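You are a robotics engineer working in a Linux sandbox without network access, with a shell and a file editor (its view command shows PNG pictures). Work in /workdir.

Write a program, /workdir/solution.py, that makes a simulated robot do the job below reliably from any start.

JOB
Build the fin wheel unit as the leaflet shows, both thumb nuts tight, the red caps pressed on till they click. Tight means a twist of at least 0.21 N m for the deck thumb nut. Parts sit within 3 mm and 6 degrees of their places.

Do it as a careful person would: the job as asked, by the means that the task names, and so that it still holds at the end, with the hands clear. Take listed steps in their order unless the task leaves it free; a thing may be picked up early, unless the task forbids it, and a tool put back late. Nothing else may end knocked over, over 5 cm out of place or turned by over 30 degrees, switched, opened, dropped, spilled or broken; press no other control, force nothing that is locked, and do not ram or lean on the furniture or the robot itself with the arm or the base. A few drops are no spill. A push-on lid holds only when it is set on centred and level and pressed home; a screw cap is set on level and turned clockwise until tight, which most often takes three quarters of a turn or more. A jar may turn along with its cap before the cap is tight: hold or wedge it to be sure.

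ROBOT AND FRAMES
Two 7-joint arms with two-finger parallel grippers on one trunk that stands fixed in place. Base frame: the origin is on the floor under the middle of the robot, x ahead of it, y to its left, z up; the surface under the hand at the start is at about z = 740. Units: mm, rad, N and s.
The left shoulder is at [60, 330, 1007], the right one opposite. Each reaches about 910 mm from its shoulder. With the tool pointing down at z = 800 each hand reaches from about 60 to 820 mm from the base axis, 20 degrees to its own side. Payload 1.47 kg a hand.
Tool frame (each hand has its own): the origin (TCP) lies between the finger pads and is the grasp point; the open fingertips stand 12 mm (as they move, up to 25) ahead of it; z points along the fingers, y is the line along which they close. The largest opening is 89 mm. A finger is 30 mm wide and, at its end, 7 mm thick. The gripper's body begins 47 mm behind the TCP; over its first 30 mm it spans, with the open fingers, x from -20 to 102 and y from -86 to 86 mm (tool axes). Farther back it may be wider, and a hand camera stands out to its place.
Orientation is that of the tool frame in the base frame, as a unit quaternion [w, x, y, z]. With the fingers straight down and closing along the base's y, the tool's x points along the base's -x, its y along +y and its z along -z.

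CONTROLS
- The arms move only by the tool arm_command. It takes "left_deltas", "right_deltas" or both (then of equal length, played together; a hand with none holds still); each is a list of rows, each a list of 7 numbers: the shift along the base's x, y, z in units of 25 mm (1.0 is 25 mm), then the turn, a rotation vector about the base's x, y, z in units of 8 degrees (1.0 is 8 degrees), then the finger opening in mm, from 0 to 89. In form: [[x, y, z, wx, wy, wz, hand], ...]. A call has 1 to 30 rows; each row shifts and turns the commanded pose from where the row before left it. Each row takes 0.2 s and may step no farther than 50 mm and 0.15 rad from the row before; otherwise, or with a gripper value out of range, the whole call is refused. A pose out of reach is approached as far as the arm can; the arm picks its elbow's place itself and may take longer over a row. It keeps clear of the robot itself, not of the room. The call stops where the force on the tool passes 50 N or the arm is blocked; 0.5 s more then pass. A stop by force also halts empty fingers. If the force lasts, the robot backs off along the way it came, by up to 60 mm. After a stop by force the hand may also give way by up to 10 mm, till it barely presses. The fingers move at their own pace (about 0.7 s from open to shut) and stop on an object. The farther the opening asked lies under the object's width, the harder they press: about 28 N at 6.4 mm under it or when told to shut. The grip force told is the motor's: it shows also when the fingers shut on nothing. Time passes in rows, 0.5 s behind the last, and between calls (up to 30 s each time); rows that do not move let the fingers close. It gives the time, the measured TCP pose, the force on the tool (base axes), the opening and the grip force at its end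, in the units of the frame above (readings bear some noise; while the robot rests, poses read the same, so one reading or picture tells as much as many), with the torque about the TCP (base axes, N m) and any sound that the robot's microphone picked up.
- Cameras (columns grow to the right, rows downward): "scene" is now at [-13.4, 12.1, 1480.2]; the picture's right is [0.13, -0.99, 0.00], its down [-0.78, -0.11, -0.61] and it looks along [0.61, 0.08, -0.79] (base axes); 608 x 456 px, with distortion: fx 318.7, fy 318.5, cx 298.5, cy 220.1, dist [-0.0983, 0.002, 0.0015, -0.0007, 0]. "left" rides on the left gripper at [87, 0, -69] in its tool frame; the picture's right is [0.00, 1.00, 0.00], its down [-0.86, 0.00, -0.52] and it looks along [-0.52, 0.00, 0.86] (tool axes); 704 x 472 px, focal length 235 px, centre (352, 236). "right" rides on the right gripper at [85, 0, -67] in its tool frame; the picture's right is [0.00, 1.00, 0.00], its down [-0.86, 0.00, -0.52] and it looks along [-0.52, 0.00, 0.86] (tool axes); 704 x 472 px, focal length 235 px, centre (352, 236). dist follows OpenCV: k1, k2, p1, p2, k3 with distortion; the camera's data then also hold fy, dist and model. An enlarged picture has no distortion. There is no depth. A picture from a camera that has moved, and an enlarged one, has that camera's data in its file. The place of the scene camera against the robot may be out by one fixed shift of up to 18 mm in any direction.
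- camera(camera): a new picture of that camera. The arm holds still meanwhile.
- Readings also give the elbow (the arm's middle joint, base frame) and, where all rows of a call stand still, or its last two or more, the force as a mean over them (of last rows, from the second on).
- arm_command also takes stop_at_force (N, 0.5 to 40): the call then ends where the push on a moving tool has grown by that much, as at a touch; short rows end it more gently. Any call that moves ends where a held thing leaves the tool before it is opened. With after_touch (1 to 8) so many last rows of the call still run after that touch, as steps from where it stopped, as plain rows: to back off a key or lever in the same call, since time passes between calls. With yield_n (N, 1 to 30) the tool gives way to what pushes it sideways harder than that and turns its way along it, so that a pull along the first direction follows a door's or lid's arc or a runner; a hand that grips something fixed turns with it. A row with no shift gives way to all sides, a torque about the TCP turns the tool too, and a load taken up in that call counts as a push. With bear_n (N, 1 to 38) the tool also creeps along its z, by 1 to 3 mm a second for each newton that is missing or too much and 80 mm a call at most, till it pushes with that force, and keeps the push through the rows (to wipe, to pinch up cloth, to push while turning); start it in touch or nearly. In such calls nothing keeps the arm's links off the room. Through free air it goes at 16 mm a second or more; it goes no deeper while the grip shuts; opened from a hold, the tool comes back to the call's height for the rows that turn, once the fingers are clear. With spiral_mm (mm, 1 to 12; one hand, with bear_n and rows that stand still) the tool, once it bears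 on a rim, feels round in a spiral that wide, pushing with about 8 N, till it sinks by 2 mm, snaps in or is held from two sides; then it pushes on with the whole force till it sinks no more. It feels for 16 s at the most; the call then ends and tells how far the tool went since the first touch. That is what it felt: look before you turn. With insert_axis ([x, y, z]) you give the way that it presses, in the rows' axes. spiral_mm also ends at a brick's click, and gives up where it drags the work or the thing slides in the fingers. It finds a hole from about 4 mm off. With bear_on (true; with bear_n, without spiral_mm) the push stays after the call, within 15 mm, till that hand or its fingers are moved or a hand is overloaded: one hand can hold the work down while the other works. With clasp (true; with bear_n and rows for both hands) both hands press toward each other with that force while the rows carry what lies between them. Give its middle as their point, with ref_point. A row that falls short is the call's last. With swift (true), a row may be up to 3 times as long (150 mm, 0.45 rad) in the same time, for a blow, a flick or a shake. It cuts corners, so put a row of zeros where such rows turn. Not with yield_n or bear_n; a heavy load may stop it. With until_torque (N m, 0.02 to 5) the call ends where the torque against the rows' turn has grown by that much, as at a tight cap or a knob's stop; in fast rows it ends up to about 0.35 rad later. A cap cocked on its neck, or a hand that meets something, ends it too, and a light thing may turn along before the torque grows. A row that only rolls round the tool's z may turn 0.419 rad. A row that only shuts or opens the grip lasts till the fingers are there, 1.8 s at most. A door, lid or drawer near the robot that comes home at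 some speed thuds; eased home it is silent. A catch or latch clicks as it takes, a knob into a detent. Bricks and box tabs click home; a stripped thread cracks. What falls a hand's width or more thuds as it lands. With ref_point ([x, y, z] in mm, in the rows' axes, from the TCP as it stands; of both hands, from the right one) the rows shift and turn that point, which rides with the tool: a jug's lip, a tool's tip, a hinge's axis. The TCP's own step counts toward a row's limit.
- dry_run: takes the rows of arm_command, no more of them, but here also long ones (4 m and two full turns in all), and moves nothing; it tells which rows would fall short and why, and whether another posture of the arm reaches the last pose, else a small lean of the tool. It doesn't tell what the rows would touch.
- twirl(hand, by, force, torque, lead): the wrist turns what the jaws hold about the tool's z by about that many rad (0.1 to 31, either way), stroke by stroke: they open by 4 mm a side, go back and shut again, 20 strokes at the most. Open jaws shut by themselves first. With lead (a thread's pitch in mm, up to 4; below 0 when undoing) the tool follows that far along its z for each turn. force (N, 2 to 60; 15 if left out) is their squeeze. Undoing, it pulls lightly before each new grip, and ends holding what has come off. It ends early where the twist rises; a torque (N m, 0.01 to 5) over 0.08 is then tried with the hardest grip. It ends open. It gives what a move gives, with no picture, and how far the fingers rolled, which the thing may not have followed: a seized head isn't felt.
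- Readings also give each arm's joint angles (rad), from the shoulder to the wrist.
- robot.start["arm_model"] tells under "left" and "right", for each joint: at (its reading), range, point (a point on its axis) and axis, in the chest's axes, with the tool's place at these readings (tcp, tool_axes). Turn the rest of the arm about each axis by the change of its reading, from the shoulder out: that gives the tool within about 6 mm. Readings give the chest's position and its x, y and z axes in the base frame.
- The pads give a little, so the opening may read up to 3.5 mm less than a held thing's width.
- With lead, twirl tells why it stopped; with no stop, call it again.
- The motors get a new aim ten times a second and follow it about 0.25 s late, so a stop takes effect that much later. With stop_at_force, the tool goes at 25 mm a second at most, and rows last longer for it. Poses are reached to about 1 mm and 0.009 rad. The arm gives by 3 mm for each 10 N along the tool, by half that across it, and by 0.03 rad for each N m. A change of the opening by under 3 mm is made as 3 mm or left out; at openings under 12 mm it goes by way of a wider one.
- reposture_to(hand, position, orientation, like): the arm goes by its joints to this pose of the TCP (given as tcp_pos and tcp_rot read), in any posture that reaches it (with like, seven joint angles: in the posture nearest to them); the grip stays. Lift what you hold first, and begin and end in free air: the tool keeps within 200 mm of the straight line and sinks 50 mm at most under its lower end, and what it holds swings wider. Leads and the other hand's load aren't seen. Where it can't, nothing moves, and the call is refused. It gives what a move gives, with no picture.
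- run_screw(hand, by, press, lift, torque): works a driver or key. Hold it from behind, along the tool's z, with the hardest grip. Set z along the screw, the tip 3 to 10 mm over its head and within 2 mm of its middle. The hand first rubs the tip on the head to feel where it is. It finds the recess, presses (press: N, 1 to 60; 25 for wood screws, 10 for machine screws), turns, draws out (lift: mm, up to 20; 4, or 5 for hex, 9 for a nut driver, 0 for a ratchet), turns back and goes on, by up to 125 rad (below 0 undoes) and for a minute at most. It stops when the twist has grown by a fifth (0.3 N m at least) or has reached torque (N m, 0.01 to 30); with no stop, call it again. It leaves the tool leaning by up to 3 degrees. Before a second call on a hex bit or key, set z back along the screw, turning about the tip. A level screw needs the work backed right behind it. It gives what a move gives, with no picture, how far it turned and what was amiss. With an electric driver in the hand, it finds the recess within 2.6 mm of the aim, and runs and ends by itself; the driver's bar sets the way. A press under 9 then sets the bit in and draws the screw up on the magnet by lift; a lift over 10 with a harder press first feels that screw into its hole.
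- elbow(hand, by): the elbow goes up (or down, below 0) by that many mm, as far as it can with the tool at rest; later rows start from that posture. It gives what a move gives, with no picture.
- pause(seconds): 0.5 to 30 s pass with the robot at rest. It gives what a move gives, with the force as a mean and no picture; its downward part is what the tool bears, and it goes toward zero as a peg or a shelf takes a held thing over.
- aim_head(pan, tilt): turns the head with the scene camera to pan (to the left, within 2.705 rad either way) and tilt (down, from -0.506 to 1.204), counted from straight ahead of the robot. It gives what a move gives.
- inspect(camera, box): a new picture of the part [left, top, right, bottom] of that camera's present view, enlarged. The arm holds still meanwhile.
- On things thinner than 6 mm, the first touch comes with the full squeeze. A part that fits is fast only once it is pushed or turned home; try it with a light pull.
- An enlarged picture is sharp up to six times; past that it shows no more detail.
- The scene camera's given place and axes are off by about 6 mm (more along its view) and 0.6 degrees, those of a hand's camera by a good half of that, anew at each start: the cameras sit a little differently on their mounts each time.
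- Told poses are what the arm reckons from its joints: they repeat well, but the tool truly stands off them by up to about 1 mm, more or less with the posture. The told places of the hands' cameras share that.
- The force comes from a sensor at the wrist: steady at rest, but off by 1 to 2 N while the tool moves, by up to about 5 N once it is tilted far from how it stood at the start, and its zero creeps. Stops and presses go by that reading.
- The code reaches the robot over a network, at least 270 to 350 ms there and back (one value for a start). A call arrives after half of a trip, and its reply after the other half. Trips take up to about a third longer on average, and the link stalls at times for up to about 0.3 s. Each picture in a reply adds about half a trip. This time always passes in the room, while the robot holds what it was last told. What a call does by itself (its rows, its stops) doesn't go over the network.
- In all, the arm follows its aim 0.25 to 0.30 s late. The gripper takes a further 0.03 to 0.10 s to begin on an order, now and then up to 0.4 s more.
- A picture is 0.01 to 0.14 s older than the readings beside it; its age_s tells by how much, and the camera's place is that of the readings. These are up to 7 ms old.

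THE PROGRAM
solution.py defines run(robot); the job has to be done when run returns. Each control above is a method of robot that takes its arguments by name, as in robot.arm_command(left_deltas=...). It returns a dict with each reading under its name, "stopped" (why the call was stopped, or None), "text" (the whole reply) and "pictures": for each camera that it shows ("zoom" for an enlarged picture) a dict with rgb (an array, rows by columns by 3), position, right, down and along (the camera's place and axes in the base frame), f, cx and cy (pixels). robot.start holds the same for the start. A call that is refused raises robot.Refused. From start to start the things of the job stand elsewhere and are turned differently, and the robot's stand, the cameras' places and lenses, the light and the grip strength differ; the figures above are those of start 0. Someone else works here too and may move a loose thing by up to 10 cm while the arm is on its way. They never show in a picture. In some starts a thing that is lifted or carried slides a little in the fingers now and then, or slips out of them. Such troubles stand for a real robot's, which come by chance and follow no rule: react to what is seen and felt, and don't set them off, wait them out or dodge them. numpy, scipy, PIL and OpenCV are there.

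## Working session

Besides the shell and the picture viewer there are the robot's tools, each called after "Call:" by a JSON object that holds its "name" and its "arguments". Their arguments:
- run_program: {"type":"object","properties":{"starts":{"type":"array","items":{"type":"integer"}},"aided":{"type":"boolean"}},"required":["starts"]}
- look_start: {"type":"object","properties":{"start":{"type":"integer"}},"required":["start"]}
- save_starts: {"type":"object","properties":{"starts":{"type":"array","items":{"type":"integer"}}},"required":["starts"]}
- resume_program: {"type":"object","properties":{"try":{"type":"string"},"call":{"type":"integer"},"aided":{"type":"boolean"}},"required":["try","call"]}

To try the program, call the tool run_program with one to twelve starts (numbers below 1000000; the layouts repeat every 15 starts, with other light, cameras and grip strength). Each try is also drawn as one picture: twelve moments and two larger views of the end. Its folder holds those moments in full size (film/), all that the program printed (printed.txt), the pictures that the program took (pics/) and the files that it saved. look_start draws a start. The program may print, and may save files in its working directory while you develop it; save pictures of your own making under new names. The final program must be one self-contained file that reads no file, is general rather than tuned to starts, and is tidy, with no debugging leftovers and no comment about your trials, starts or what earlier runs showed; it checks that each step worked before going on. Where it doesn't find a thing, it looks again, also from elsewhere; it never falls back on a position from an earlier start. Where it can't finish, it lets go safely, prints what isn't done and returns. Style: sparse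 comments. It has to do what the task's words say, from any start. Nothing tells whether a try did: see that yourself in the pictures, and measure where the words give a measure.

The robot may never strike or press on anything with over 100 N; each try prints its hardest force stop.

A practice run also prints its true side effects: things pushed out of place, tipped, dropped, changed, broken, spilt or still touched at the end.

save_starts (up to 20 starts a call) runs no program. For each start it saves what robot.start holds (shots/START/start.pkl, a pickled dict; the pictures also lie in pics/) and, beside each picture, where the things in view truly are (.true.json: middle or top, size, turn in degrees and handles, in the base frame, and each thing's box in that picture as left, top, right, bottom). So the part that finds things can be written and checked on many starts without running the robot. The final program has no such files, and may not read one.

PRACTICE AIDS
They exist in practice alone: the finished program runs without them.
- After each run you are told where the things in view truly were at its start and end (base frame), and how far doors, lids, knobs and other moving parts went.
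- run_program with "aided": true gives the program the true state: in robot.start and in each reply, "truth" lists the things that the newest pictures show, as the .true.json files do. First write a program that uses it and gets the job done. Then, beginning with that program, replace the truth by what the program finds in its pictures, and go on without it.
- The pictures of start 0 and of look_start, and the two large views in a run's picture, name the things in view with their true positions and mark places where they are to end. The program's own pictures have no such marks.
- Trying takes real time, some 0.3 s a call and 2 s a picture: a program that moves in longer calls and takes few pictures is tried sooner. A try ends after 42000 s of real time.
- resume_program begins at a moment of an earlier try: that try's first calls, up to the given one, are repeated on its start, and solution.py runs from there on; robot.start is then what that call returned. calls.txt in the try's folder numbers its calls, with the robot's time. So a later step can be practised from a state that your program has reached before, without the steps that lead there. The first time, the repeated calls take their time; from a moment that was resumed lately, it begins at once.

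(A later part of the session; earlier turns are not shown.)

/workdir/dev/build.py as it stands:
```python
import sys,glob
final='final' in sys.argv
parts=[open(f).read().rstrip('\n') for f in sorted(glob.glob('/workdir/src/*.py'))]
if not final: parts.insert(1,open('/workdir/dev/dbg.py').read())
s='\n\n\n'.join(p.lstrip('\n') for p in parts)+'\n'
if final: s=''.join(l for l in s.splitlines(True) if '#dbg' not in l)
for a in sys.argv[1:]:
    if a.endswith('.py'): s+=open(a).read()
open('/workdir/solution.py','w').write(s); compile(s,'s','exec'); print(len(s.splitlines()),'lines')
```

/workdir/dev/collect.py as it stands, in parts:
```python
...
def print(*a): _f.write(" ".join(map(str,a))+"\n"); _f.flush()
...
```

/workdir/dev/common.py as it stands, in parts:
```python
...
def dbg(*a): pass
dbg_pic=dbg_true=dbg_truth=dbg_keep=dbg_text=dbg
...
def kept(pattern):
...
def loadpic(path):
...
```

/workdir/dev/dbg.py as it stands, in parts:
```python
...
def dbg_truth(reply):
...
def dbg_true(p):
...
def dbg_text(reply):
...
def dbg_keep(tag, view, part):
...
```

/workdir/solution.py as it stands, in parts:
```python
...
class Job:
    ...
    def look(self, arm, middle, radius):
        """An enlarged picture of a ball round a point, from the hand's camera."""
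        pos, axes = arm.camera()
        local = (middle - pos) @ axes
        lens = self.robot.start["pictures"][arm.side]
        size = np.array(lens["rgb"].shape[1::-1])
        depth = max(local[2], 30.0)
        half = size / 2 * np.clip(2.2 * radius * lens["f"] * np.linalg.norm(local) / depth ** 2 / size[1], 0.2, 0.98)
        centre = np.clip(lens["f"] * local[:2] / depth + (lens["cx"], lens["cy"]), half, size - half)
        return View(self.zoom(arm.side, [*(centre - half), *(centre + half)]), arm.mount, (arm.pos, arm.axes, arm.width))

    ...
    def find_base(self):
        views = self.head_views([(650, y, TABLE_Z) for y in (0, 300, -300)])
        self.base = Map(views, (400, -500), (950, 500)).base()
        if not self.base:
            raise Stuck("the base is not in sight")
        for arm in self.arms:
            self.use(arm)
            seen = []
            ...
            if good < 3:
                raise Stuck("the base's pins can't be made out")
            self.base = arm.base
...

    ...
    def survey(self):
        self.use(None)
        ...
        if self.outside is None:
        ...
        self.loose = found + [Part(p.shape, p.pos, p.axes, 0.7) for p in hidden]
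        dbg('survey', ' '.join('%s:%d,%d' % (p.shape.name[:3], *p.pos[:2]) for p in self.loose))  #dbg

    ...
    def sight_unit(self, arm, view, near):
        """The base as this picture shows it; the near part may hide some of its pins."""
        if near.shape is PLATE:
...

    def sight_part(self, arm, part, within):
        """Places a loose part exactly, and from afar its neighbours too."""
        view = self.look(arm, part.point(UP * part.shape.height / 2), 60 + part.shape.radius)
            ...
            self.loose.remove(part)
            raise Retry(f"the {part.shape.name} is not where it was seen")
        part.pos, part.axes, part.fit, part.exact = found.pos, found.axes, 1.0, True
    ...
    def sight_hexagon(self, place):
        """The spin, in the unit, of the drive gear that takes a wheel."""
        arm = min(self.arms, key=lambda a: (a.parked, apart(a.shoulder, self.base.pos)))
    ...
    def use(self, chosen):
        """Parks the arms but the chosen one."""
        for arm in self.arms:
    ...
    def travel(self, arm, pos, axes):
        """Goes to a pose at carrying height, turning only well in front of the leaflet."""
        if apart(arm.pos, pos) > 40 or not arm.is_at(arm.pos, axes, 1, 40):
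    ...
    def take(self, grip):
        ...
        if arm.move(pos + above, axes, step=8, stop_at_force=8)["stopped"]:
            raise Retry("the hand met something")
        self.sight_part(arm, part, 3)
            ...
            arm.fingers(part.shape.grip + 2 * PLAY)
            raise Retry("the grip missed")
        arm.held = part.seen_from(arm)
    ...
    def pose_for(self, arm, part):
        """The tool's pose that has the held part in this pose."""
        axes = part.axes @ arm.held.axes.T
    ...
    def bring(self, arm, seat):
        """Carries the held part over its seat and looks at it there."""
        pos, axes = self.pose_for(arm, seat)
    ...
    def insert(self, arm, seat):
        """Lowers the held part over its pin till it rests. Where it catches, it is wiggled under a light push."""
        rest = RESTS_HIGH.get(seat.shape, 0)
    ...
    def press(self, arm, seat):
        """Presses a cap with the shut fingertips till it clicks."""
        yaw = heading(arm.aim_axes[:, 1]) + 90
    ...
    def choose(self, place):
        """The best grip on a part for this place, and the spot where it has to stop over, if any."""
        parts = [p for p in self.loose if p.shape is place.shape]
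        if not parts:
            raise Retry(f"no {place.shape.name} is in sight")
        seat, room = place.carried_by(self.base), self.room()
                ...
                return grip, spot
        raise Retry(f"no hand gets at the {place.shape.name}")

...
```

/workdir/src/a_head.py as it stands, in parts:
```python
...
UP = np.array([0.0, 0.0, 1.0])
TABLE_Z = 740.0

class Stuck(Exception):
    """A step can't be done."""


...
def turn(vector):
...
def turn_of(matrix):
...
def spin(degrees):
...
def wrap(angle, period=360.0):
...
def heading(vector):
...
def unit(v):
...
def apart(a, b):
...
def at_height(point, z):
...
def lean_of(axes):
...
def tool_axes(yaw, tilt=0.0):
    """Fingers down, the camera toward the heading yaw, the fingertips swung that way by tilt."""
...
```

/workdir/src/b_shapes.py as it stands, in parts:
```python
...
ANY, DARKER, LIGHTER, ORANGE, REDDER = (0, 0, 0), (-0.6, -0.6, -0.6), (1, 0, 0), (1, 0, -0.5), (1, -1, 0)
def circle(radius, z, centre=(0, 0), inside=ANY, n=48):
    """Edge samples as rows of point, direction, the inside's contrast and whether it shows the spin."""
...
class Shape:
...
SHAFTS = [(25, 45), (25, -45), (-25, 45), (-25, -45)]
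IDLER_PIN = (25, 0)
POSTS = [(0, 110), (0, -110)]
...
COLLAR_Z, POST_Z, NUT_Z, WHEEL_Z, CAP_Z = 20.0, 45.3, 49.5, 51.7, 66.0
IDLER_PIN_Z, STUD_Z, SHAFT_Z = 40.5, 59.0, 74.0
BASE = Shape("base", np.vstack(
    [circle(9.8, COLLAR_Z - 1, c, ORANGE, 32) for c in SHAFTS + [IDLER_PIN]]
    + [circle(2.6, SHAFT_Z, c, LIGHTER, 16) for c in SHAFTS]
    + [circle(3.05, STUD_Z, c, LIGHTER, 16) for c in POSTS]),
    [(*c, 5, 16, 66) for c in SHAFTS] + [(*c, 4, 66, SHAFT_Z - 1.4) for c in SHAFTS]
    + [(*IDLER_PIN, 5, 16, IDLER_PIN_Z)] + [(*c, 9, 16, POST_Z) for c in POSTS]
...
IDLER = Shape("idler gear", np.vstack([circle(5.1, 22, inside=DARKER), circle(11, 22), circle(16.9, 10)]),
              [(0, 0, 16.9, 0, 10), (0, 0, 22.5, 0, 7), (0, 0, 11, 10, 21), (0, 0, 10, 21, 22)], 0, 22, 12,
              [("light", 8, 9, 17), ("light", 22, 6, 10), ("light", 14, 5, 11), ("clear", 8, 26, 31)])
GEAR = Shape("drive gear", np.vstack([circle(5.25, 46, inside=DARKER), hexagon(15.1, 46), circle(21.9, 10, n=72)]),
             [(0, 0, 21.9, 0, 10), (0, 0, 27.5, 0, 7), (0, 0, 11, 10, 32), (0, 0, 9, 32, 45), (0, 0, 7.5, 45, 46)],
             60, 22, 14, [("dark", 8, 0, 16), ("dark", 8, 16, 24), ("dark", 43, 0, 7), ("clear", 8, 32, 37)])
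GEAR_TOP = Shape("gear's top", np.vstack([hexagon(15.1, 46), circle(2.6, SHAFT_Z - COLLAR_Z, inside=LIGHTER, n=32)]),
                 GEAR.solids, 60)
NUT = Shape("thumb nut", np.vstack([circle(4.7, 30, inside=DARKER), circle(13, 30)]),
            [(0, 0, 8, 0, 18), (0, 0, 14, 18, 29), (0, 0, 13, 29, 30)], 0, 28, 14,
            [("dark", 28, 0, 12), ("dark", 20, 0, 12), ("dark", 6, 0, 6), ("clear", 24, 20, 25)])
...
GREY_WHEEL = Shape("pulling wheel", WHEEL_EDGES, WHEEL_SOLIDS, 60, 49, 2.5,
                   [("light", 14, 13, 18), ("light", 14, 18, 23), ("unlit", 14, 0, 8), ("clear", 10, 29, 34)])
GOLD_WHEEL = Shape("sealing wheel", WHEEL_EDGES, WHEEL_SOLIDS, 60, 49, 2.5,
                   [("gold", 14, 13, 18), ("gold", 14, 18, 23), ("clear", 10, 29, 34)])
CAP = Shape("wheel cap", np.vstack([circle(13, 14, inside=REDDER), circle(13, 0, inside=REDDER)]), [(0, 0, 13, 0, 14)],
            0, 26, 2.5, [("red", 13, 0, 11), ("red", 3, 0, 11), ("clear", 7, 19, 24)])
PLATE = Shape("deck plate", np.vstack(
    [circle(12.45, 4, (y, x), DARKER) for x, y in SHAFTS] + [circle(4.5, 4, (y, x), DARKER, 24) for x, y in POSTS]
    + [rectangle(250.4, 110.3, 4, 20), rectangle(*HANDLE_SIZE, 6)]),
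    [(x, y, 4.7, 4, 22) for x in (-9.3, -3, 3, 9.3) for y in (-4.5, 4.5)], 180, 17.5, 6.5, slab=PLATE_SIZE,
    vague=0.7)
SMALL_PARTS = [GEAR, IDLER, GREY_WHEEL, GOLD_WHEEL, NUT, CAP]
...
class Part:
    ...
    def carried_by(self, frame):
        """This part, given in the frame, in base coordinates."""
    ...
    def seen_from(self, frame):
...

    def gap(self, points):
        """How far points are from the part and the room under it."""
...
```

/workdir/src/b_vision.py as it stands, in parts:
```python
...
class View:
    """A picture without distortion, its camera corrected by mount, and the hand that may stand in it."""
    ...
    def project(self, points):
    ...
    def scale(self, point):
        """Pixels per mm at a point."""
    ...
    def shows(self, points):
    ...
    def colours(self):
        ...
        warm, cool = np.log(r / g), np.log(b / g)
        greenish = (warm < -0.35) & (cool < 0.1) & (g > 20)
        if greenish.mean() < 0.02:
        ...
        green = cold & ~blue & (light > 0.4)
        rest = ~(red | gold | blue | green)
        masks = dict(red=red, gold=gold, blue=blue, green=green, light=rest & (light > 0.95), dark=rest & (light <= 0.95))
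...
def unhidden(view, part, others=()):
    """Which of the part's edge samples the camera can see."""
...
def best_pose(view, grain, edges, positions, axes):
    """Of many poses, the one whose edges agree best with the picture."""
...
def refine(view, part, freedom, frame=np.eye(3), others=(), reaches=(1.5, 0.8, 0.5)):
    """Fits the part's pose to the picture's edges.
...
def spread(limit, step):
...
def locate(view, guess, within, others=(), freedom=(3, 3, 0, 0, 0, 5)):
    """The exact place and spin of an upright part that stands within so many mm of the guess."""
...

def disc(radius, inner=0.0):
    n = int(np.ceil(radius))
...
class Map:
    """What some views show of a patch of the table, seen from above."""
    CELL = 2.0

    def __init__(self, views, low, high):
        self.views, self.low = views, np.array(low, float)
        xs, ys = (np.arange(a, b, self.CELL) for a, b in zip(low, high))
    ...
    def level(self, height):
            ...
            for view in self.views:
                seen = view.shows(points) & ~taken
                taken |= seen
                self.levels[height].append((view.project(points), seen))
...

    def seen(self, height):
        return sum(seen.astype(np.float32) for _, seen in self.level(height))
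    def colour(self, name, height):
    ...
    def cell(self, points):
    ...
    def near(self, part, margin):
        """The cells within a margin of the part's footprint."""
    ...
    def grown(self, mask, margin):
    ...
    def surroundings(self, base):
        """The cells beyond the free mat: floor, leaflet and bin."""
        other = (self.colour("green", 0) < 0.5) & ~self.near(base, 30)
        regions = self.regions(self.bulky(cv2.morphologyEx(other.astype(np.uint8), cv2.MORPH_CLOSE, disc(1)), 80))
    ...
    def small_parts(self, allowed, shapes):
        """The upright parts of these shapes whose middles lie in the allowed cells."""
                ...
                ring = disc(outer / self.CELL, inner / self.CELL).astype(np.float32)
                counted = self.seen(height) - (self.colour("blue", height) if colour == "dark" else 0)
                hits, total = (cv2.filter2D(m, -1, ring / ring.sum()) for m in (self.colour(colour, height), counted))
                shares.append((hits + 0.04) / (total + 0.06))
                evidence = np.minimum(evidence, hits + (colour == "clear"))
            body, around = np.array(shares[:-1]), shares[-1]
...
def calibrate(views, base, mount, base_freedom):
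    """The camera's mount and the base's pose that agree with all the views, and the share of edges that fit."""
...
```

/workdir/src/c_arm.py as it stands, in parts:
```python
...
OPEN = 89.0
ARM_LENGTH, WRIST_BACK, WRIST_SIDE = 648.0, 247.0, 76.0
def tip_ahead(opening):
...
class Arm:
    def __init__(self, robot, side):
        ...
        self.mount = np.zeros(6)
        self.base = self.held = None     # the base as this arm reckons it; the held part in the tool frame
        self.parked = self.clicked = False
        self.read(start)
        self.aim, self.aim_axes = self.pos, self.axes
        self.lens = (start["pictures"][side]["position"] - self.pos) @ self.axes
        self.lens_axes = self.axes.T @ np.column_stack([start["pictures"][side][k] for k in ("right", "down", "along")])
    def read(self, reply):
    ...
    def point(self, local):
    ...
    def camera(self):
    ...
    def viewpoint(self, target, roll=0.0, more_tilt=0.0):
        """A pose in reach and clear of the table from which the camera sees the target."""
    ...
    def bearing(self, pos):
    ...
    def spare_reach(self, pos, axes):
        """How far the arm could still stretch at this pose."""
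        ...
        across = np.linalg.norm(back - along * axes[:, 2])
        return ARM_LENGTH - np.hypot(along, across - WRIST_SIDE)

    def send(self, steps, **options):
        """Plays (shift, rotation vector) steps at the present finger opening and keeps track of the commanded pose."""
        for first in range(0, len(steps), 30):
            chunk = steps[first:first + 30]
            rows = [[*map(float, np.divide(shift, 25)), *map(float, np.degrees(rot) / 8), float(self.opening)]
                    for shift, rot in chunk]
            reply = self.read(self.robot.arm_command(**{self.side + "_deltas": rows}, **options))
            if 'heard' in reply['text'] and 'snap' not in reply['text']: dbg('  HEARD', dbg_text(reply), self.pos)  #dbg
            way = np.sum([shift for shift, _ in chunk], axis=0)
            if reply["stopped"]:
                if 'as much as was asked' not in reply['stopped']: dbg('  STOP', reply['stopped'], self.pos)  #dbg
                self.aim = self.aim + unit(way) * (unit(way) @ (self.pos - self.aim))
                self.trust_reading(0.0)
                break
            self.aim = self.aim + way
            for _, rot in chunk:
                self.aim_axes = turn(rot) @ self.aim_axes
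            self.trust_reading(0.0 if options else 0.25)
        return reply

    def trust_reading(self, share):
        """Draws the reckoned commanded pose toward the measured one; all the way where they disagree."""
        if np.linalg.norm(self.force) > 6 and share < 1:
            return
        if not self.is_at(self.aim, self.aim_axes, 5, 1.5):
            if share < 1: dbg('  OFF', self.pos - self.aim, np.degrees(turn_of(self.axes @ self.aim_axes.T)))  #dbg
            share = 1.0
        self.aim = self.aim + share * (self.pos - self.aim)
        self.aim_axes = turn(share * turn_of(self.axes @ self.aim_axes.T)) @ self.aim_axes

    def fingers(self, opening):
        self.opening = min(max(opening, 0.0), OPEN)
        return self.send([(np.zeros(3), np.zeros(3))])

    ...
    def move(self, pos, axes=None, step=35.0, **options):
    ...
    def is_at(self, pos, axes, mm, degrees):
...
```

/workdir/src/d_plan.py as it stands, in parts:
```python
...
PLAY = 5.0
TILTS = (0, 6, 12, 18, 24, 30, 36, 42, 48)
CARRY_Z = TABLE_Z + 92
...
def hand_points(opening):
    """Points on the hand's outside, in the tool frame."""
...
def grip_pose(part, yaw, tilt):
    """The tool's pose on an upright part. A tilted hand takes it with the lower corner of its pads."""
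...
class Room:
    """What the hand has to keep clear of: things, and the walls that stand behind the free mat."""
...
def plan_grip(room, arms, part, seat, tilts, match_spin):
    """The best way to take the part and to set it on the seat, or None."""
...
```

```bash
cd /workdir && cp -r src src_017 && python3 - <<'E'
import re
def sub(f,a,b,n=1):
    s=open(f).read(); assert s.count(a)>=1,(f,a); open(f,'w').write(s.replace(a,b) if n==0 else s.replace(a,b,n))
sub('src/a_head.py','''class Stuck(Exception):
    """A step can't be done."""
''','''class Trouble(Exception):
    """A step went wrong, or things are not as they were seen."""
''')
sub('src/b_shapes.py','''np.vstack([circle(13, 14, inside=REDDER), circle(13, 0, inside=REDDER)]), [(0, 0, 13, 0, 14)],
            0, 26, 2.5,''','''np.vstack([circle(13, 12.7, inside=REDDER), circle(13, 2, inside=REDDER)]),
            [(0, 0, 13, 2, 12.7), (0, 0, 10, 12.7, 14)], 0, 26, 2.5,
           ''')
sub('src/b_shapes.py','''    def gap(self, points):''','''    def outlines(self):
        """Corner points of the convex bodies that make up the part."""
        bodies = [np.vstack([circle(radius, z, (x, y), n=16)[:, :3] for z in (bottom, top)])
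                  for x, y, radius, bottom, top in self.shape.solids]
        if self.shape.slab:
            bodies.append(np.array(list(product((-0.5, 0.5), (-0.5, 0.5), (0, 1)))) * self.shape.slab)
        return [self.point(body) for body in bodies]

    def gap(self, points):''')
s=open('src/b_vision.py').read()
a=s.index("        greenish ="); b=s.index("        rest = ~(red")
s=s[:a]+'''        greenish = (warm < -0.15) & (cool < 0.15) & (warm + cool < -0.55) & (g > 20)
        if greenish.mean() < 0.02:
            mat_warm, mat_cool, mat_light = -0.8, -0.2, np.median(g)
        else:
            mat_warm, mat_cool, mat_light = (np.median(c[greenish]) for c in (warm, cool, g))
        warm, cool, light = warm - mat_warm, cool - mat_cool, g / mat_light
        cold = warm < max(-0.55 * mat_warm, 0.42)
        red = (warm > 0.9 - 0.9 * mat_warm) & (r > 0.45 * mat_light) & (cool > -0.7)
        gold = (warm > 0.7) & (cool < -0.55) & (r > 0.45 * mat_light)
        blue = cold & (cool > 0.38) & (b > 0.45 * mat_light)
        green = cold & ~blue & (light > 0.4)
'''+s[b:]
open('src/b_vision.py','w').write(s)
sub('src/b_vision.py','''    """What some views show of a patch of the table, seen from above."""
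    CELL = 2.0

    def __init__(self, views, low, high):
        self.views, self.low = views, np.array(low, float)''','''    """What some views show of a patch of the table, seen from above. The screens are known parts that hide some."""
    CELL = 2.0

    def __init__(self, views, low, high, screens=()):
        self.views, self.low = views, np.array(low, float)
        self.screens = [body for part in screens for body in part.outlines()]''')
sub('src/b_vision.py','''                seen = view.shows(points) & ~taken
''','''                seen = view.shows(points) & ~taken & ~self.shadow(view.pos, TABLE_Z + height)
''')
sub('src/b_vision.py','''    def seen(self, height):''','''    def shadow(self, eye, z):
        hidden = np.zeros(self.xy.shape[:2], np.uint8)
        for body in self.screens:
            if body[:, 2].max() > z:
                cast = eye + (body - eye) * ((z - eye[2]) / (np.maximum(body[:, 2:], z) - eye[2]))
                cv2.fillConvexPoly(hidden, cv2.convexHull(np.column_stack(self.cell(cast)[::-1]).astype(np.int32)), 1)
        return self.grown(hidden, 2)

    def seen(self, height):''')
sub('src/b_vision.py','''        other = (self.colour("green", 0) < 0.5) & ~self.near(base, 30)''','''        other = (self.colour("green", 0) < 0.5) & ~self.near(base, 30) & ~self.shadow(self.views[0].pos, TABLE_Z)''')
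sub('src/b_vision.py','''                counted = self.seen(height) - (self.colour("blue", height) if colour == "dark" else 0)
                hits, total = (cv2.filter2D(m, -1, ring / ring.sum()) for m in (self.colour(colour, height), counted))
''','''                hits, total = (cv2.filter2D(m, -1, ring / ring.sum())
                               for m in (self.colour(colour, height), self.seen(height)))
''')
sub('src/b_vision.py','''def disc(radius''','''def locate_slid(view, guess, frame):
    """The pose of a held part that may have slid or swung between the pads, which close along the frame's y."""
    shape = guess.shape
    edges = shape.edges[unhidden(view, guess)]
    edges = edges[::4] if shape is PLATE else edges[edges[:, 9] == 0]
    if len(edges) < 20:
        return Part(shape, guess.pos, guess.axes)
    grain, pads = view.grain(max(1.0, 0.45 * view.scale(guess.pos))), UP * (shape.tips + 8)
    swung = np.array([turn(frame[:, 1] * np.radians(a)) @ guess.axes for a in spread(15, 2.5)])
    shifts = np.array(list(product(spread(7, 1), [0], spread(7, 1) - 4))) @ frame.T
    pos, axes = best_pose(view, grain, edges, guess.point(pads) - swung @ pads + shifts[:, None], swung)
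    return refine(view, Part(shape, pos, axes), (3, 1, 3, 1, 5, 3 * (shape.period > 0)), frame, reaches=(2, 1, 0.5))


def locate_on_pin(view, seat, others, highest):
    """The pose of a part that may sit on its pin, up to so many mm above its seat."""
    shape = seat.shape
    edges = shape.edges[unhidden(view, seat, others)]
    if len(edges) < 20:
        return Part(shape, seat.pos, seat.axes)
    grain = view.grain(max(1.0, 0.45 * view.scale(seat.pos)))
    plain = edges[edges[:, 9] == 0]
    pos, axes = best_pose(view, grain, plain, seat.pos + UP * np.arange(-2, highest, 0.7)[:, None], seat.axes)
    if shape.period == 60:
        spins = np.array([spin(a) @ axes for a in spread(30, 1.5)])
        pos, axes = best_pose(view, grain, shape.edges[shape.edges[:, 9] == 1], pos, spins)
    return refine(view, Part(shape, pos, axes), (0.3, 0.3, 5, 0, 0, 3 * (shape.period > 0)), others=others,
                  reaches=(2, 1, 0.5))


def disc(radius''')

# arm
sub('src/c_arm.py','''        self.base = self.held = None     # the base as this arm reckons it; the held part in the tool frame
''','''        self.base = None                 # as this arm reckons it
        self.held = self.source = None   # the held part in the tool frame, and as it stood on the table
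        self.reach = ARM_LENGTH
''')
sub('src/c_arm.py','return ARM_LENGTH - np.hypot','return self.reach - np.hypot')
s=open('src/c_arm.py').read()
a=s.index("    def send("); b=s.index("    def trust_reading")
s=s[:a]+'''    def send(self, steps, **options):
        """Plays (shift, rotation vector) steps and keeps track of the commanded pose. Tells if a touch ended them."""
        for first in range(0, len(steps), 30):
            chunk = steps[first:first + 30]
            rows = [[*map(float, np.divide(shift, 25)), *map(float, np.degrees(rot) / 8), float(self.opening)]
                    for shift, rot in chunk]
            reply = self.read(self.robot.arm_command(**{self.side + "_deltas": rows}, **options))
            if 'heard' in reply['text'] and 'snap' not in reply['text']: dbg('  HEARD', dbg_text(reply), self.pos)  #dbg
            if 'out of reach' in reply['text']: dbg('  SHORT', dbg_text(reply), self.pos)  #dbg
            if reply['stopped'] and 'as much as was asked' not in reply['stopped']: dbg('  STOP', reply['stopped'], self.pos)  #dbg
            stopped, way = reply["stopped"], np.sum([shift for shift, _ in chunk], axis=0)
            if self.held and ("left the tool" in str(stopped) or self.width < self.held.shape.grip - 8):
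                name, self.held = self.held.shape.name, None
                self.trust_reading(1.0)
                raise Trouble(f"the {name} slipped out")
            if stopped and "stop_at_force" not in options:
                self.trust_reading(1.0)
                raise Trouble(f"the {self.side} arm was stopped: {stopped}")
            if stopped:
                self.aim = self.aim + unit(way) * (unit(way) @ (self.pos - self.aim))
                self.trust_reading(0.0)
                return True
            self.aim = self.aim + way
            for _, rot in chunk:
                self.aim_axes = turn(rot) @ self.aim_axes
            self.trust_reading(0.0 if options else 0.25)
        return False

'''+s[b:]
s=s.replace("        return self.send([(np.zeros(3), np.zeros(3))])","        self.send([(np.zeros(3), np.zeros(3))])")
s+='''
    def twisted(self):
        """The shoulder is on its way round to the end of its first joint."""
        return abs(self.joints[0]) > (2.0 if self.joints[1] > 0 else 1.1)

    def untwist(self):
        x, y, z, w = Rotation.from_matrix(self.aim_axes).as_quat()
        like = [-self.sign * np.radians(self.bearing(self.aim)), 0, 0, 2.1, 0, 1.1, 0]
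        try:
            self.read(self.robot.reposture_to(hand=self.side, position=list(map(float, self.aim)),
                                              orientation=list(map(float, (w, x, y, z))), like=list(map(float, like))))
            self.trust_reading(1.0)
        except self.robot.Refused as refusal:
            print("The arm keeps its posture:", refusal)
        dbg('UNTWIST', self.side, self.joints)  #dbg
'''
open('src/c_arm.py','w').write(s)
E
cat > src/e_job.py <<'E'
# ---------------------------------------------------------------- the job

INSIDE_X = 650.0
ATTEMPTS = 8
NUT_TORQUE, NUT_PITCH, CAP_FORCE = 0.33, 1.25, 41.0
STEPS = ([(IDLER, IDLER_PIN, COLLAR_Z)] + [(GEAR, c, COLLAR_Z) for c in SHAFTS] + [(PLATE, (0, 0), POST_Z)]
         + [(NUT, c, NUT_Z) for c in POSTS]
         + [(GREY_WHEEL, c, WHEEL_Z) for c in SHAFTS if c[1] > 0]
         + [(GOLD_WHEEL, c, WHEEL_Z) for c in SHAFTS if c[1] < 0] + [(CAP, c, CAP_Z) for c in SHAFTS])
PIN_TOP = {IDLER: IDLER_PIN_Z, NUT: STUD_Z}
RESTS_HIGH = {NUT: 7.3, CAP: 2.0}     # above its seat, before it is screwed or pressed home


class Job:
    def __init__(self, robot):
        self.robot = robot
        self.arms = [Arm(robot, "left"), Arm(robot, "right")]
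        self.head_mount = np.zeros(6)
        self.base = self.table = self.outside = None
        self.built, self.loose = [], []     # in the unit's frame; in the base frame

    # ---- looking

    def zoom(self, camera, box):
        reply = self.robot.inspect(camera=camera, box=[int(round(b)) for b in box])
        dbg_truth(reply)  #dbg
        return reply["pictures"]["zoom"]

    def look(self, arm, middle, radius):
        """An enlarged picture of a ball round a point, from the hand's camera."""
        pos, axes = arm.camera()
        local = (middle - pos) @ axes
        lens = self.robot.start["pictures"][arm.side]
        size = np.array(lens["rgb"].shape[1::-1])
        depth = max(local[2], 30.0)
        half = size / 2 * np.clip(2.2 * radius * lens["f"] * np.linalg.norm(local) / depth ** 2 / size[1], 0.2, 0.98)
        centre = np.clip(lens["f"] * local[:2] / depth + (lens["cx"], lens["cy"]), half, size - half)
        return View(self.zoom(arm.side, [*(centre - half), *(centre + half)]), arm.mount, (arm.pos, arm.axes, arm.width))

    def head_views(self, points, half=(112, 84)):
        self.use(None)
        self.robot.aim_head(pan=0.0, tilt=0.85)
        wide = View(self.robot.camera(camera="scene")["pictures"]["scene"], self.head_mount)
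        centres = np.clip(wide.project(np.array(points, float)), half, wide.size - half)
        return [View(self.zoom("scene", [*(c - half), *(c + half)]), self.head_mount) for c in centres]

    def find_base(self):
        """Finds the base and adjusts all three cameras on its pins."""
        for half in ((112, 84), (160, 120), (280, 210)):
            views = self.head_views([(650, y, TABLE_Z) for y in (0, 300, -300)], half)
            self.base = Map(views, (400, -500), (950, 500)).base()
            if self.base:
                break
        else:
            raise Trouble("the base is not in sight")
        for arm in self.arms:
            self.use(arm)
            seen = []
            for roll, more in ((0, 0), (75, 0), (0, 25), (-75, 0), (-40, 15), (40, 15), (0, 12)):
                arm.move(*arm.viewpoint(self.base.point(35 * UP), roll, more))
                seen.append(self.look(arm, self.base.point(35 * UP), 95))
                if len(seen) >= 4:
                    mount, base, good = calibrate(seen, self.base, arm.mount, (50, 50, 0.7, 10))
                    dbg('cal', arm.side, mount, base.pos, round(base.yaw, 2), good)  #dbg
                    if good >= 4:
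                        break
            if good < 3:
                raise Trouble("the base's pins can't be made out")
            arm.mount, arm.base, self.base = mount, base, base
        self.head_mount = calibrate(views[:1], self.base, self.head_mount, (0, 0, 0, 0))[0]

    def needed(self):
        return [shape for shape, _, _ in STEPS[len(self.built):]]

    def missing(self, shape):
        return self.needed().count(shape) > sum(part.shape is shape for part in self.loose)

    def parts_in(self, views):
        """A map of the table from these views, and the loose parts on it."""
        middle = self.base.pos[:2]
        table = Map(views, middle - (330, 720), middle + (400, 720), self.fixtures(self.base))
        if self.outside is None:
            self.outside = table.surroundings(self.base)
        free = ~table.grown(self.outside, 8) & ~table.near(self.base, 4)
        plate = table.plate(~self.outside & ~table.near(self.base, 0)) if PLATE in self.needed() else None
        if plate:
            free &= ~table.near(plate, 10)
        return table, table.small_parts(free, [s for s in SMALL_PARTS if s in self.needed()]) + [plate] * bool(plate)

    def survey(self):
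        """Lists the loose parts from the head's camera; those that the unit hides are remembered."""
        self.table, found = self.parts_in(self.head_views([(650, self.base.pos[1] + y, TABLE_Z) for y in (0, 380, -380)]))
        unseen = self.table.grown(self.table.seen(8) < 0.5, 14) & ~self.table.near(self.base, 0)
        hidden = [p for p in self.loose if unseen[self.table.cell(p.pos)] and all(f.gap(p.pos) > 8 for f in found)]
        self.loose = found + [Part(p.shape, p.pos, p.axes, 0.7) for p in hidden]
        dbg('survey', ' '.join('%s:%d,%d' % (p.shape.name[:3], *p.pos[:2]) for p in self.loose), len(hidden))  #dbg

    def search(self, shape):
        """Looks over the table with the hands' cameras till all parts of that shape are found."""
        for x, y in ((110, 0), (40, 300), (40, -300), (-170, 200), (-170, -200)):
            if self.missing(shape):
                target = self.base.pos + (x, y, 0)
                arm = min(self.arms, key=lambda a: apart(a.shoulder, target))
                self.use(arm)
                self.travel(arm, *arm.viewpoint(target + 70 * UP, 0, 15))
                found = self.parts_in([self.look(arm, target, 300)])[1]
                dbg('SEARCH', x, y, ' '.join('%s:%d,%d' % (p.shape.name[:3], *p.pos[:2]) for p in found))  #dbg
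                self.loose += [f for f in found if f.shape is shape
                               and all(p.gap(f.pos) > 8 for p in self.loose if p.shape is shape)]

    def fixtures(self, base):
        return [base] + [part.carried_by(base) for part in self.built]

    def room(self):
        return Room(self.fixtures(self.base) + self.loose, self.table, self.outside, self.base)

    def sight_unit(self, arm, view, near):
        """The base as this picture shows it; the near part may hide some of its pins."""
        if near.shape is PLATE:
            return arm.base
        edges = BASE.edges[BASE.edges[:, 2] > POST_Z * (PLATE not in self.needed())]
        guess = Part(Shape("unit", edges, BASE.solids), arm.base.pos, arm.base.axes)
        others = self.fixtures(arm.base)[1:] + [near]
        found = refine(view, guess, (0.7, 0.7, 0.2, 0, 0, 0.1), others=others, reaches=(1.5, 1, 0.6))
        dbg('  unit', found.pos - guess.pos, round(found.yaw - guess.yaw, 2), round(found.fit, 2), unhidden(view, guess, others).sum())  #dbg
        return Part(BASE, found.pos, found.axes) if found.fit > 0.5 else arm.base

    def sight_part(self, arm, part, within):
        """Places a loose part exactly, and from afar its neighbours too."""
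        view = self.look(arm, part.point(UP * part.shape.height / 2), 60 + part.shape.radius)
        others = self.fixtures(arm.base)
        found = locate(view, part, within, others)
        dbg('  sight', found.shape.name, found.pos, round(found.yaw, 1), round(found.fit, 2), dbg_true(found))  #dbg
        dbg_keep('sight', view, found)  #dbg
        if found.fit < 0.45:
            dbg_pic(view, [found], others)  #dbg
            self.loose.remove(part)
            raise Trouble(f"the {part.shape.name} is not where it was seen")
        part.pos, part.axes, part.fit, part.exact = found.pos, found.axes, 1.0, True
        for other in self.loose:
            if not other.exact and other.gap(part.pos) < 70:
                better = locate(view, other, within, others)
                if better.fit > 0.6:
                    other.pos, other.axes = better.pos, better.axes

    def sight_held(self, arm, view):
        guess = arm.held.carried_by(arm)
        frame = spin(heading(arm.axes[:, 1]) + 90)
        found = refine(view, guess, (1, 1, 0.7, 0, 0.3, 3 * (guess.shape.period > 0)), frame, reaches=(2, 1, 0.5))
        slid = locate_slid(view, guess, frame)
        for p in (found, slid): dbg('  held', (p.pos - guess.pos) @ frame, np.degrees(turn_of(p.axes @ guess.axes.T)) @ frame, round(p.fit, 2), arm.width, dbg_true(p))  #dbg
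        dbg_keep('held', view, guess)  #dbg
        if slid.fit > max(found.fit + 0.25, 0.6):
            found = slid
            dbg('  SLID')  #dbg
        dbg_pic(view, [found])  #dbg
        arm.held = found.seen_from(arm)

    def go_and_see(self, place):
        """Takes a hand's camera to where it sees a place on the unit."""
        arm = min(self.arms, key=lambda a: (a.parked, apart(a.shoulder, self.base.pos)))
        self.use(arm)
        arm.opening = OPEN
        self.travel(arm, *arm.viewpoint(arm.base.point(at_height(place.pos, 60)), 0, 10))
        return arm

    def sight_hexagon(self, place):
        """The spin, in the unit, of the drive gear that takes a wheel."""
        arm = self.go_and_see(place)
        gear = Part(GEAR_TOP, arm.base.point(at_height(place.pos, COLLAR_Z)))
        found = locate(self.look(arm, gear.point(46 * UP), 20), gear, 1.5, freedom=(0.5, 0.5, 0.3, 0, 0, 5))
        dbg('  gear', found.pos - gear.pos, round(found.yaw, 1), round(found.fit, 2), dbg_true(Part(GEAR, found.pos, found.axes)))  #dbg
        return found.seen_from(arm.base).axes

    def sight_seat(self, arm, place):
        """The part on this place's pin, in the unit's frame, or None."""
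        seat = place.carried_by(arm.base)
        view = self.look(arm, seat.point(UP * 10), 70)
        base = self.sight_unit(arm, view, seat)
        highest = PIN_TOP.get(place.shape, SHAFT_Z) - place.pos[2] + 2
        found = locate_on_pin(view, place.carried_by(base), self.fixtures(base)[1:], highest)
        dbg('  placed', found.seen_from(base).pos - place.pos, round(found.fit, 2), dbg_true(found)); dbg_keep('placed', view, found)  #dbg
        return found.seen_from(base) if found.fit > 0.55 else None

    # ---- moving

    def park(self, arm):
        self.travel(arm, np.array([400.0, arm.sign * 610, 960]), tool_axes(arm.sign * 40))
        if arm.twisted():
            arm.untwist()

    def use(self, chosen):
        """Parks the arms but the chosen one."""
        for arm in self.arms:
            if not arm.parked and (arm is not chosen or arm.twisted()):
                self.park(arm)
            arm.parked = arm is not chosen

    def travel(self, arm, pos, axes):
        """Goes to a pose at carrying height, turning only well in front of the leaflet."""
        if apart(arm.pos, pos) > 40 or not arm.is_at(arm.pos, axes, 1, 40):
            for p, a in ((arm.aim, arm.aim_axes), (pos, axes)):
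                if p[0] > INSIDE_X + 10:
                    arm.move([INSIDE_X, p[1], p[2]], a)
        arm.move(pos, axes)

    def approach(self, arm, pos, axes):
        """Travels to a pose that has to be reached."""
        self.travel(arm, pos, axes)
        if not arm.is_at(pos, axes, 3, 1.5) and arm.twisted():
            self.park(arm)
            self.travel(arm, pos, axes)
        self.check_arrival(arm, pos, axes)

    def check_arrival(self, arm, pos, axes):
        if not arm.is_at(pos, axes, 3, 1.5):
            arm.reach -= 5
            raise Trouble(f"the {arm.side} arm falls short")

    def rise(self, arm):
        lowest = (arm.aim + hand_points(arm.width) @ arm.axes.T)[:, 2].min()
        if arm.held:
            lowest = min(lowest, arm.held.carried_by(arm).pos[2])
        if lowest < CARRY_Z - 2:
            arm.shift(UP * (CARRY_Z - lowest), step=15)

    def lower(self, arm, pos, axes, step, force):
        """Goes down through what should be free air."""
        if arm.move(pos, axes, step, stop_at_force=force):
            raise Trouble("the hand met something")
        self.check_arrival(arm, pos, axes)

    def hover(self, grip):
        self.use(grip.arm)
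        grip.arm.opening = grip.part.shape.grip + 2 * PLAY
        pos, axes = grip_pose(grip.part, grip.yaw, grip.tilt)
        self.approach(grip.arm, pos + UP * max(CARRY_Z - grip.part.pos[2], grip.part.shape.height + 10), axes)

    def take(self, grip):
        arm, part = grip.arm, grip.part
        self.hover(grip)
        pos, axes = grip_pose(part, grip.yaw, grip.tilt)
        above = UP * (part.shape.height - part.shape.tips + 8)
        self.lower(arm, pos + above, axes, 8, 8)
        self.sight_part(arm, part, 3)
        pos, axes = grip_pose(part, grip.yaw, grip.tilt)
        arm.move(pos + above, axes, step=5)
        self.lower(arm, pos, axes, 3, 6)
        arm.fingers(0)
        dbg('  shut', arm.width, arm.pos - pos, arm.force, np.round(arm.joints[:3], 1))  #dbg
        if not -4.5 < arm.width - part.shape.grip < 2:
            arm.fingers(part.shape.grip + 2 * PLAY)
            raise Trouble("the grip missed")
        arm.held = part.seen_from(arm)
        arm.held.pos[1] -= arm.held.point(UP * part.shape.height / 2)[1]
        arm.source = part if part.pos[2] < TABLE_Z + 5 else None
        self.loose.remove(part)

    def pose_for(self, arm, part):
        """The tool's pose that has the held part in this pose."""
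        axes = part.axes @ arm.held.axes.T
        return part.pos - axes @ arm.held.pos, axes

    def bring(self, arm, seat):
        """Carries the held part over its seat and looks at it there."""
        self.rise(arm)
        pos, axes = self.pose_for(arm, seat)
        self.approach(arm, pos + UP * (CARRY_Z - seat.pos[2]), axes)
        view = self.look(arm, at_height(seat.pos, CARRY_Z - 25), 85)
        self.sight_held(arm, view)
        return view

    def short_of(self, arm, seat):
        return arm.held.carried_by(arm).pos[2] - seat.pos[2]

    def insert(self, arm, seat):
        """Lowers the held part over its pin till it rests. Where it catches, it is wiggled under a light push."""
        rest = RESTS_HIGH.get(seat.shape, 0)
        pos, axes = self.pose_for(arm, seat)
        above = pos + UP * (TABLE_Z + PIN_TOP.get(seat.shape, SHAFT_Z) + 4 - seat.pos[2])
        arm.move(above + 4 * UP, axes, step=5)
        self.check_arrival(arm, above + 4 * UP, axes)
        zero, caught = arm.force, 0
        for _ in range(25):
            before, load = self.short_of(arm, seat), arm.force - zero
            if not caught:
                arm.shift(-UP * (before - rest + 4), step=2, stop_at_force=6)
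            else:
                side = 0.15 * at_height(load, 0) - UP * np.clip((13 - load[2]) / 2, -2, 3)
                swing = np.radians(min(caught, 5)) * UP
                stir = [min(0.15 * (caught - 1), 0.8) * spin(45 * k)[0] for k in range(8)]
                arm.send([(side / 8 + d, k * swing) for d, k in zip(stir, (1, 1, -1, -1, -1, -1, 1, 1))],
                         ref_point=list(arm.held.carried_by(arm).pos - arm.pos))
            dbg('  push', caught, round(self.short_of(arm, seat), 1), (arm.pos - pos)[:2], arm.force - zero)  #dbg
            if self.short_of(arm, seat) < rest + 1.2:
                return
            caught = 0 if caught and (arm.force - zero)[2] < 2 and before - self.short_of(arm, seat) > 1.5 else caught + 1
            if caught > 9:
                break
        raise Trouble(f"the {seat.shape.name} does not go in")

    def let_go(self, arm):
        """Takes the push off the held part, opens the hand and lifts it clear."""
        if np.linalg.norm(arm.aim - arm.pos) > 2:
            arm.move(arm.pos, step=3)
        opening, arm.held = arm.held.shape.grip + 2 * PLAY, None
        arm.fingers(opening)
        self.rise(arm)

    def tighten(self, arm):
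        """Screws the held nut down till the twist reaches the torque."""
        arm.move(arm.pos - UP, step=3)
        arm.held = None
        for _ in range(7):
            reply = arm.read(self.robot.twirl(hand=arm.side, by=31, force=15, torque=NUT_TORQUE, lead=NUT_PITCH))
            dbg('  twirl', arm.pos, dbg_text(reply))  #dbg
            if reply["stopped"]:
                break
        arm.opening = arm.width
        arm.trust_reading(1.0)
        self.rise(arm)
        if "torque asked for" not in str(reply["stopped"]):
            raise Trouble("the nut did not come tight")

    def press(self, arm, seat):
        """Presses a cap with the shut fingertips till it clicks."""
        yaw = heading(arm.aim_axes[:, 1]) + 90
        tilt = next((t for t in TILTS if arm.spare_reach(seat.pos + 70 * UP, tool_axes(yaw, t)) > 8), TILTS[-1])
        axes, tips = tool_axes(yaw, tilt), (-13 * bool(tilt), 0, tip_ahead(0))
        arm.opening = 0.0
        arm.move(seat.pos + UP * (CAP.height + 12) - axes @ tips, axes, step=10)
        zero = arm.force
        arm.shift(-16 * UP, step=2, stop_at_force=5)
        for _ in range(20):
            load, height = arm.force - zero, arm.point(tips)[2] - seat.pos[2] - CAP.height
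            if load[2] > (15 if arm.clicked else CAP_FORCE) or height < -4:
                break
            arm.shift(0.15 * at_height(load, 0) - UP * np.clip((CAP_FORCE + 3 - load[2]) / 4, 1.5, 5), step=1.5)
        dbg('  press', _, height, arm.force - zero, arm.clicked)  #dbg
        arm.move(arm.pos + 12 * UP, step=5)
        arm.fingers(50)
        self.rise(arm)
        if not arm.clicked and abs(height) > 1.0:
            raise Trouble("the cap did not click")

    def set_down(self, arm, spot):
        self.bring(arm, spot)
        pos, axes = self.pose_for(arm, spot)
        self.lower(arm, pos + 12 * UP, axes, 8, 6)
        arm.move(pos - 5 * UP, axes, step=1, stop_at_force=4)
        dbg('  staged', self.short_of(arm, spot), arm.force)  #dbg
        self.let_go(arm)
        self.loose.append(Part(spot.shape, spot.pos, spot.axes, 1.0))

    # ---- deciding

    def free_spots(self, room, part):
        """Places on the table that have room for the part, the best first."""
        spots = [Part(part.shape, np.array([x, y, TABLE_Z], float), part.axes)
                 for x in range(460, 581, 20) for y in range(-400, 401, 20)]
        gaps = np.min([t.gap(np.array([s.pos for s in spots])) for t in room.things if t is not part], axis=0)
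        gaps -= part.shape.radius
        order = np.argsort([0.1 * abs(s.pos[1]) - min(g, 50) for s, g in zip(spots, gaps)])
        return [spots[k] for k in order if gaps[k] > 8]

    def choose(self, place):
        """The best grip on a part for this place, and the spot where it has to stop over, if any."""
        parts = [p for p in self.loose if p.shape is place.shape]
        if not parts:
            raise Trouble(f"no {place.shape.name} is in sight")
        seat, room = place.carried_by(self.base), self.room()
        tilts = (0,) if place.shape is NUT else TILTS
        grips = [plan_grip(room, self.arms, p, seat, tilts, place.exact and (p.exact or p.shape is PLATE)) for p in parts]
        if any(grips):
            return max(filter(None, grips), key=lambda g: g.score + 10 * g.part.fit + 2 * g.part.exact), None
        for part in parts:
            for spot in self.free_spots(room, part)[:25]:
                grip = plan_grip(room, self.arms, part, spot, TILTS, False)
                if grip and plan_grip(room, self.arms, spot, seat, tilts, False):
                    return grip, spot
        raise Trouble(f"no hand gets at the {place.shape.name}")

    def fetch(self, place):
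        """Takes a part for this place, by way of a stopover if need be. Gives the grip."""
        for _ in range(6):
            grip, spot = self.choose(place)
            if not grip.part.exact:
                self.hover(grip)
                self.sight_part(grip.arm, grip.part, 11)
                continue
            dbg('STEP', len(self.built), place.shape.name, grip.arm.side, grip.tilt, round(grip.yaw), round(grip.turned), round(grip.score, 1), spot and spot.pos)  #dbg
            self.take(grip)
            if not spot:
                return grip
            self.set_down(grip.arm, Part(spot.shape, spot.pos, spin(grip.part.yaw + grip.turned)))
        raise Trouble(f"no grip suits the {place.shape.name}")

    def put_on(self, place):
        """Fetches a part and sets it on its pin. Gives the arm, which still holds it, and the seat."""
        if place.shape in (GREY_WHEEL, GOLD_WHEEL):
            place.axes, place.exact = self.sight_hexagon(place), True
        grip = self.fetch(place)
        arm, yaw = grip.arm, grip.part.yaw + grip.turned
        seat = place.carried_by(arm.base)
        seat.axes = spin(yaw + wrap(seat.yaw - yaw, place.shape.period) if place.exact else yaw)
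        view = self.bring(arm, seat)
        if place.shape is NUT and lean_of(arm.held.carried_by(arm).axes) > 2.5:
            raise Trouble("the nut hangs askew")
        seat.pos = self.sight_unit(arm, view, arm.held.carried_by(arm)).point(place.pos)
        arm.clicked = False
        self.insert(arm, seat)
        return arm, seat

    def take_on_pin(self, place, found):
        """Grips a nut or a cap that rests on its pin. Gives the arm and the seat."""
        part = found.carried_by(self.base)
        grip = plan_grip(self.room(), self.arms, part, part, (0,) if place.shape is NUT else TILTS, False)
        if not grip:
            raise Trouble(f"no hand gets at the {place.shape.name}")
        self.loose.append(part)
        self.take(grip)
        return grip.arm, Part(place.shape, at_height(part.pos, TABLE_Z + place.pos[2]))

    def recover(self, place):
        """Empties the hands and takes stock. Gives the part if it is found resting in its place."""
        for arm in self.arms:
            self.rise(arm)
        self.survey()
        for arm in self.arms:
            if arm.held:
                self.put_back(arm)
        if self.missing(place.shape):
            found = self.sight_seat(self.go_and_see(place), place)
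            if found and found.pos[2] - place.pos[2] < RESTS_HIGH.get(place.shape, 0) + 2:
                return found
            if found:
                self.loose.append(found.carried_by(self.base))
                self.loose[-1].fit = 2.0
            self.search(place.shape)
        return None

    def put_back(self, arm):
        part, room = arm.held.carried_by(arm), self.room()
        spots = [arm.source] * bool(arm.source) + self.free_spots(room, Part(part.shape, part.pos, spin(part.yaw)))
        for spot in spots:
            if all(t.gap(spot.pos) > spot.shape.radius + 2 for t in room.things):
                self.use(arm)
                self.set_down(arm, spot)
                return
        raise Trouble(f"there is no room for the {part.shape.name}")

    def fit(self, place, resting):
        """Fits a part, or finishes one that rests in its place, and checks it."""
        if resting and place.shape not in RESTS_HIGH:
            return
        arm, seat = self.take_on_pin(place, resting) if resting else self.put_on(place)
        if place.shape is NUT:
            self.tighten(arm)
        else:
            self.let_go(arm)
        if place.shape is CAP:
            self.press(arm, seat)
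        found = self.sight_seat(arm, place)
        if not found or found.pos[2] - place.pos[2] > 2:
            raise Trouble(f"the {place.shape.name} is not seen in its place")

    def step(self, place):
        for attempt in range(ATTEMPTS):
            try:
                self.fit(place, self.recover(place) if attempt else None)
                self.built.append(place)
                return
            except Trouble as trouble:
                print("Looking again:", trouble)
                dbg('RETRY', trouble)  #dbg
        raise Trouble(f"the {place.shape.name} could not be fitted")

    def build(self):
        for arm in self.arms:
            arm.move([470, arm.sign * 380, 1000], tool_axes(arm.sign * 100))
        self.find_base()
        self.survey()
        for shape, centre, height in STEPS:
            self.step(Part(shape, at_height(centre, height), spin(90), exact=shape is PLATE))

    def withdraw(self):
        """Puts down what is still held and takes the hands away."""
        for arm in self.arms:
            self.rise(arm)
            if arm.held:
                self.put_back(arm)
        self.use(None)


def run(robot):
    job = Job(robot)
    for task in (job.build, job.withdraw):
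        try:
            task()
        except (Trouble, robot.Refused) as trouble:
            print("Stopped:", trouble)
            dbg('GAVE UP', trouble)  #dbg
    left = [shape.name for shape in job.needed()]
    print("Not fitted: " + ", ".join(left) if left else "The fin wheel unit is built.")
E
cat > dev/sum.sh <<'E'
for f in runs/$1*/dbg.txt; do echo "== ${f:5:14} steps $(grep -c STEP $f) caught $(grep push $f | awk '{print $2}' | sort -n | tail -1) stop $(grep -c staged $f) untw $(grep -c UNTWIST $f) $(tail -1 $(dirname $f)/printed.txt | cut -c1-50)"; grep -E "RETRY|STOP|OFF|HEARD|SHORT|SLID|SEARCH|GAVE" $f | cut -c1-150 | head -${2:-6}; done
E
python3 dev/build.py && cat > dev/t17.py <<'E'
exec(open('/workdir/dev/common.py').read())
base=Part(BASE,np.array([675.4,-100.3,740]))
V=[View(loadpic(f'/workdir/runs/017_start14/pics/{n:03d}_zoom.png'),np.zeros(6)) for n in (29,31,34,36)]
m,b,g=calibrate(V,base,np.zeros(6),(50,50,.7,10)); print(m,b.pos,b.yaw,g)
import collections
R=collections.defaultdict(list)
for d in kept('017*'):
    if d['tag']=='placed':
        sh=d['part'].shape; seatz={IDLER:20,GEAR:20,PLATE:45.3,NUT:49.5,CAP:66}.get(sh,51.7)
        t=time.time(); f=locate_on_pin(d['view'],Part(sh,at_height(d['pos'],740+seatz),d['axes'] if sh is PLATE else np.eye(3)),[],PIN_TOP.get(sh,74)-seatz+2)
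        R[sh.name].append((f.fit,f.pos[2]-740-seatz,time.time()-t))
for k,v in R.items(): v=np.array(v); print(k,len(v),v.min(0),np.median(v,0),v.max(0))
E
python3 dev/t17.py
```

```text
1388 lines
[-4.23 -1.16 -2.3  -0.01 -0.   -0.  ] [ 675.88 -100.36  740.51] 0.3207326188515812 4
idler gear 7 [ 0.63 -1.17  0.03] [ 0.71 -0.47  0.03] [0.78 0.35 0.04]
drive gear 26 [ 0.66 -1.1   0.03] [ 0.78 -0.22  0.04] [0.85 0.64 0.04]
deck plate 5 [ 0.76 -0.15  0.03] [0.84 0.83 0.04] [0.98 1.29 0.04]
thumb nut 10 [ 0.8  -0.23  0.03] [0.91 1.05 0.03] [0.95 1.6  0.04]
pulling wheel 10 [ 0.67 -1.96  0.03] [0.91 0.23 0.04] [0.97 0.82 0.04]
sealing wheel 10 [ 0.67 -1.27  0.03] [0.86 0.28 0.04] [0.93 1.2  0.04]
wheel cap 19 [ 0.   -1.23  0.  ] [ 0.67 -0.59  0.03] [0.89 0.   0.04]
```

```bash
cd /workdir && sed -i 's/RESTS_HIGH.get(place.shape, 0) + 2:/RESTS_HIGH.get(place.shape, 0) + 3:/; s/found.pos\[2\] - place.pos\[2\] > 2:/found.pos[2] - place.pos[2] > 3:/' src/e_job.py && python3 dev/build.py
```

```text
1388 lines
```

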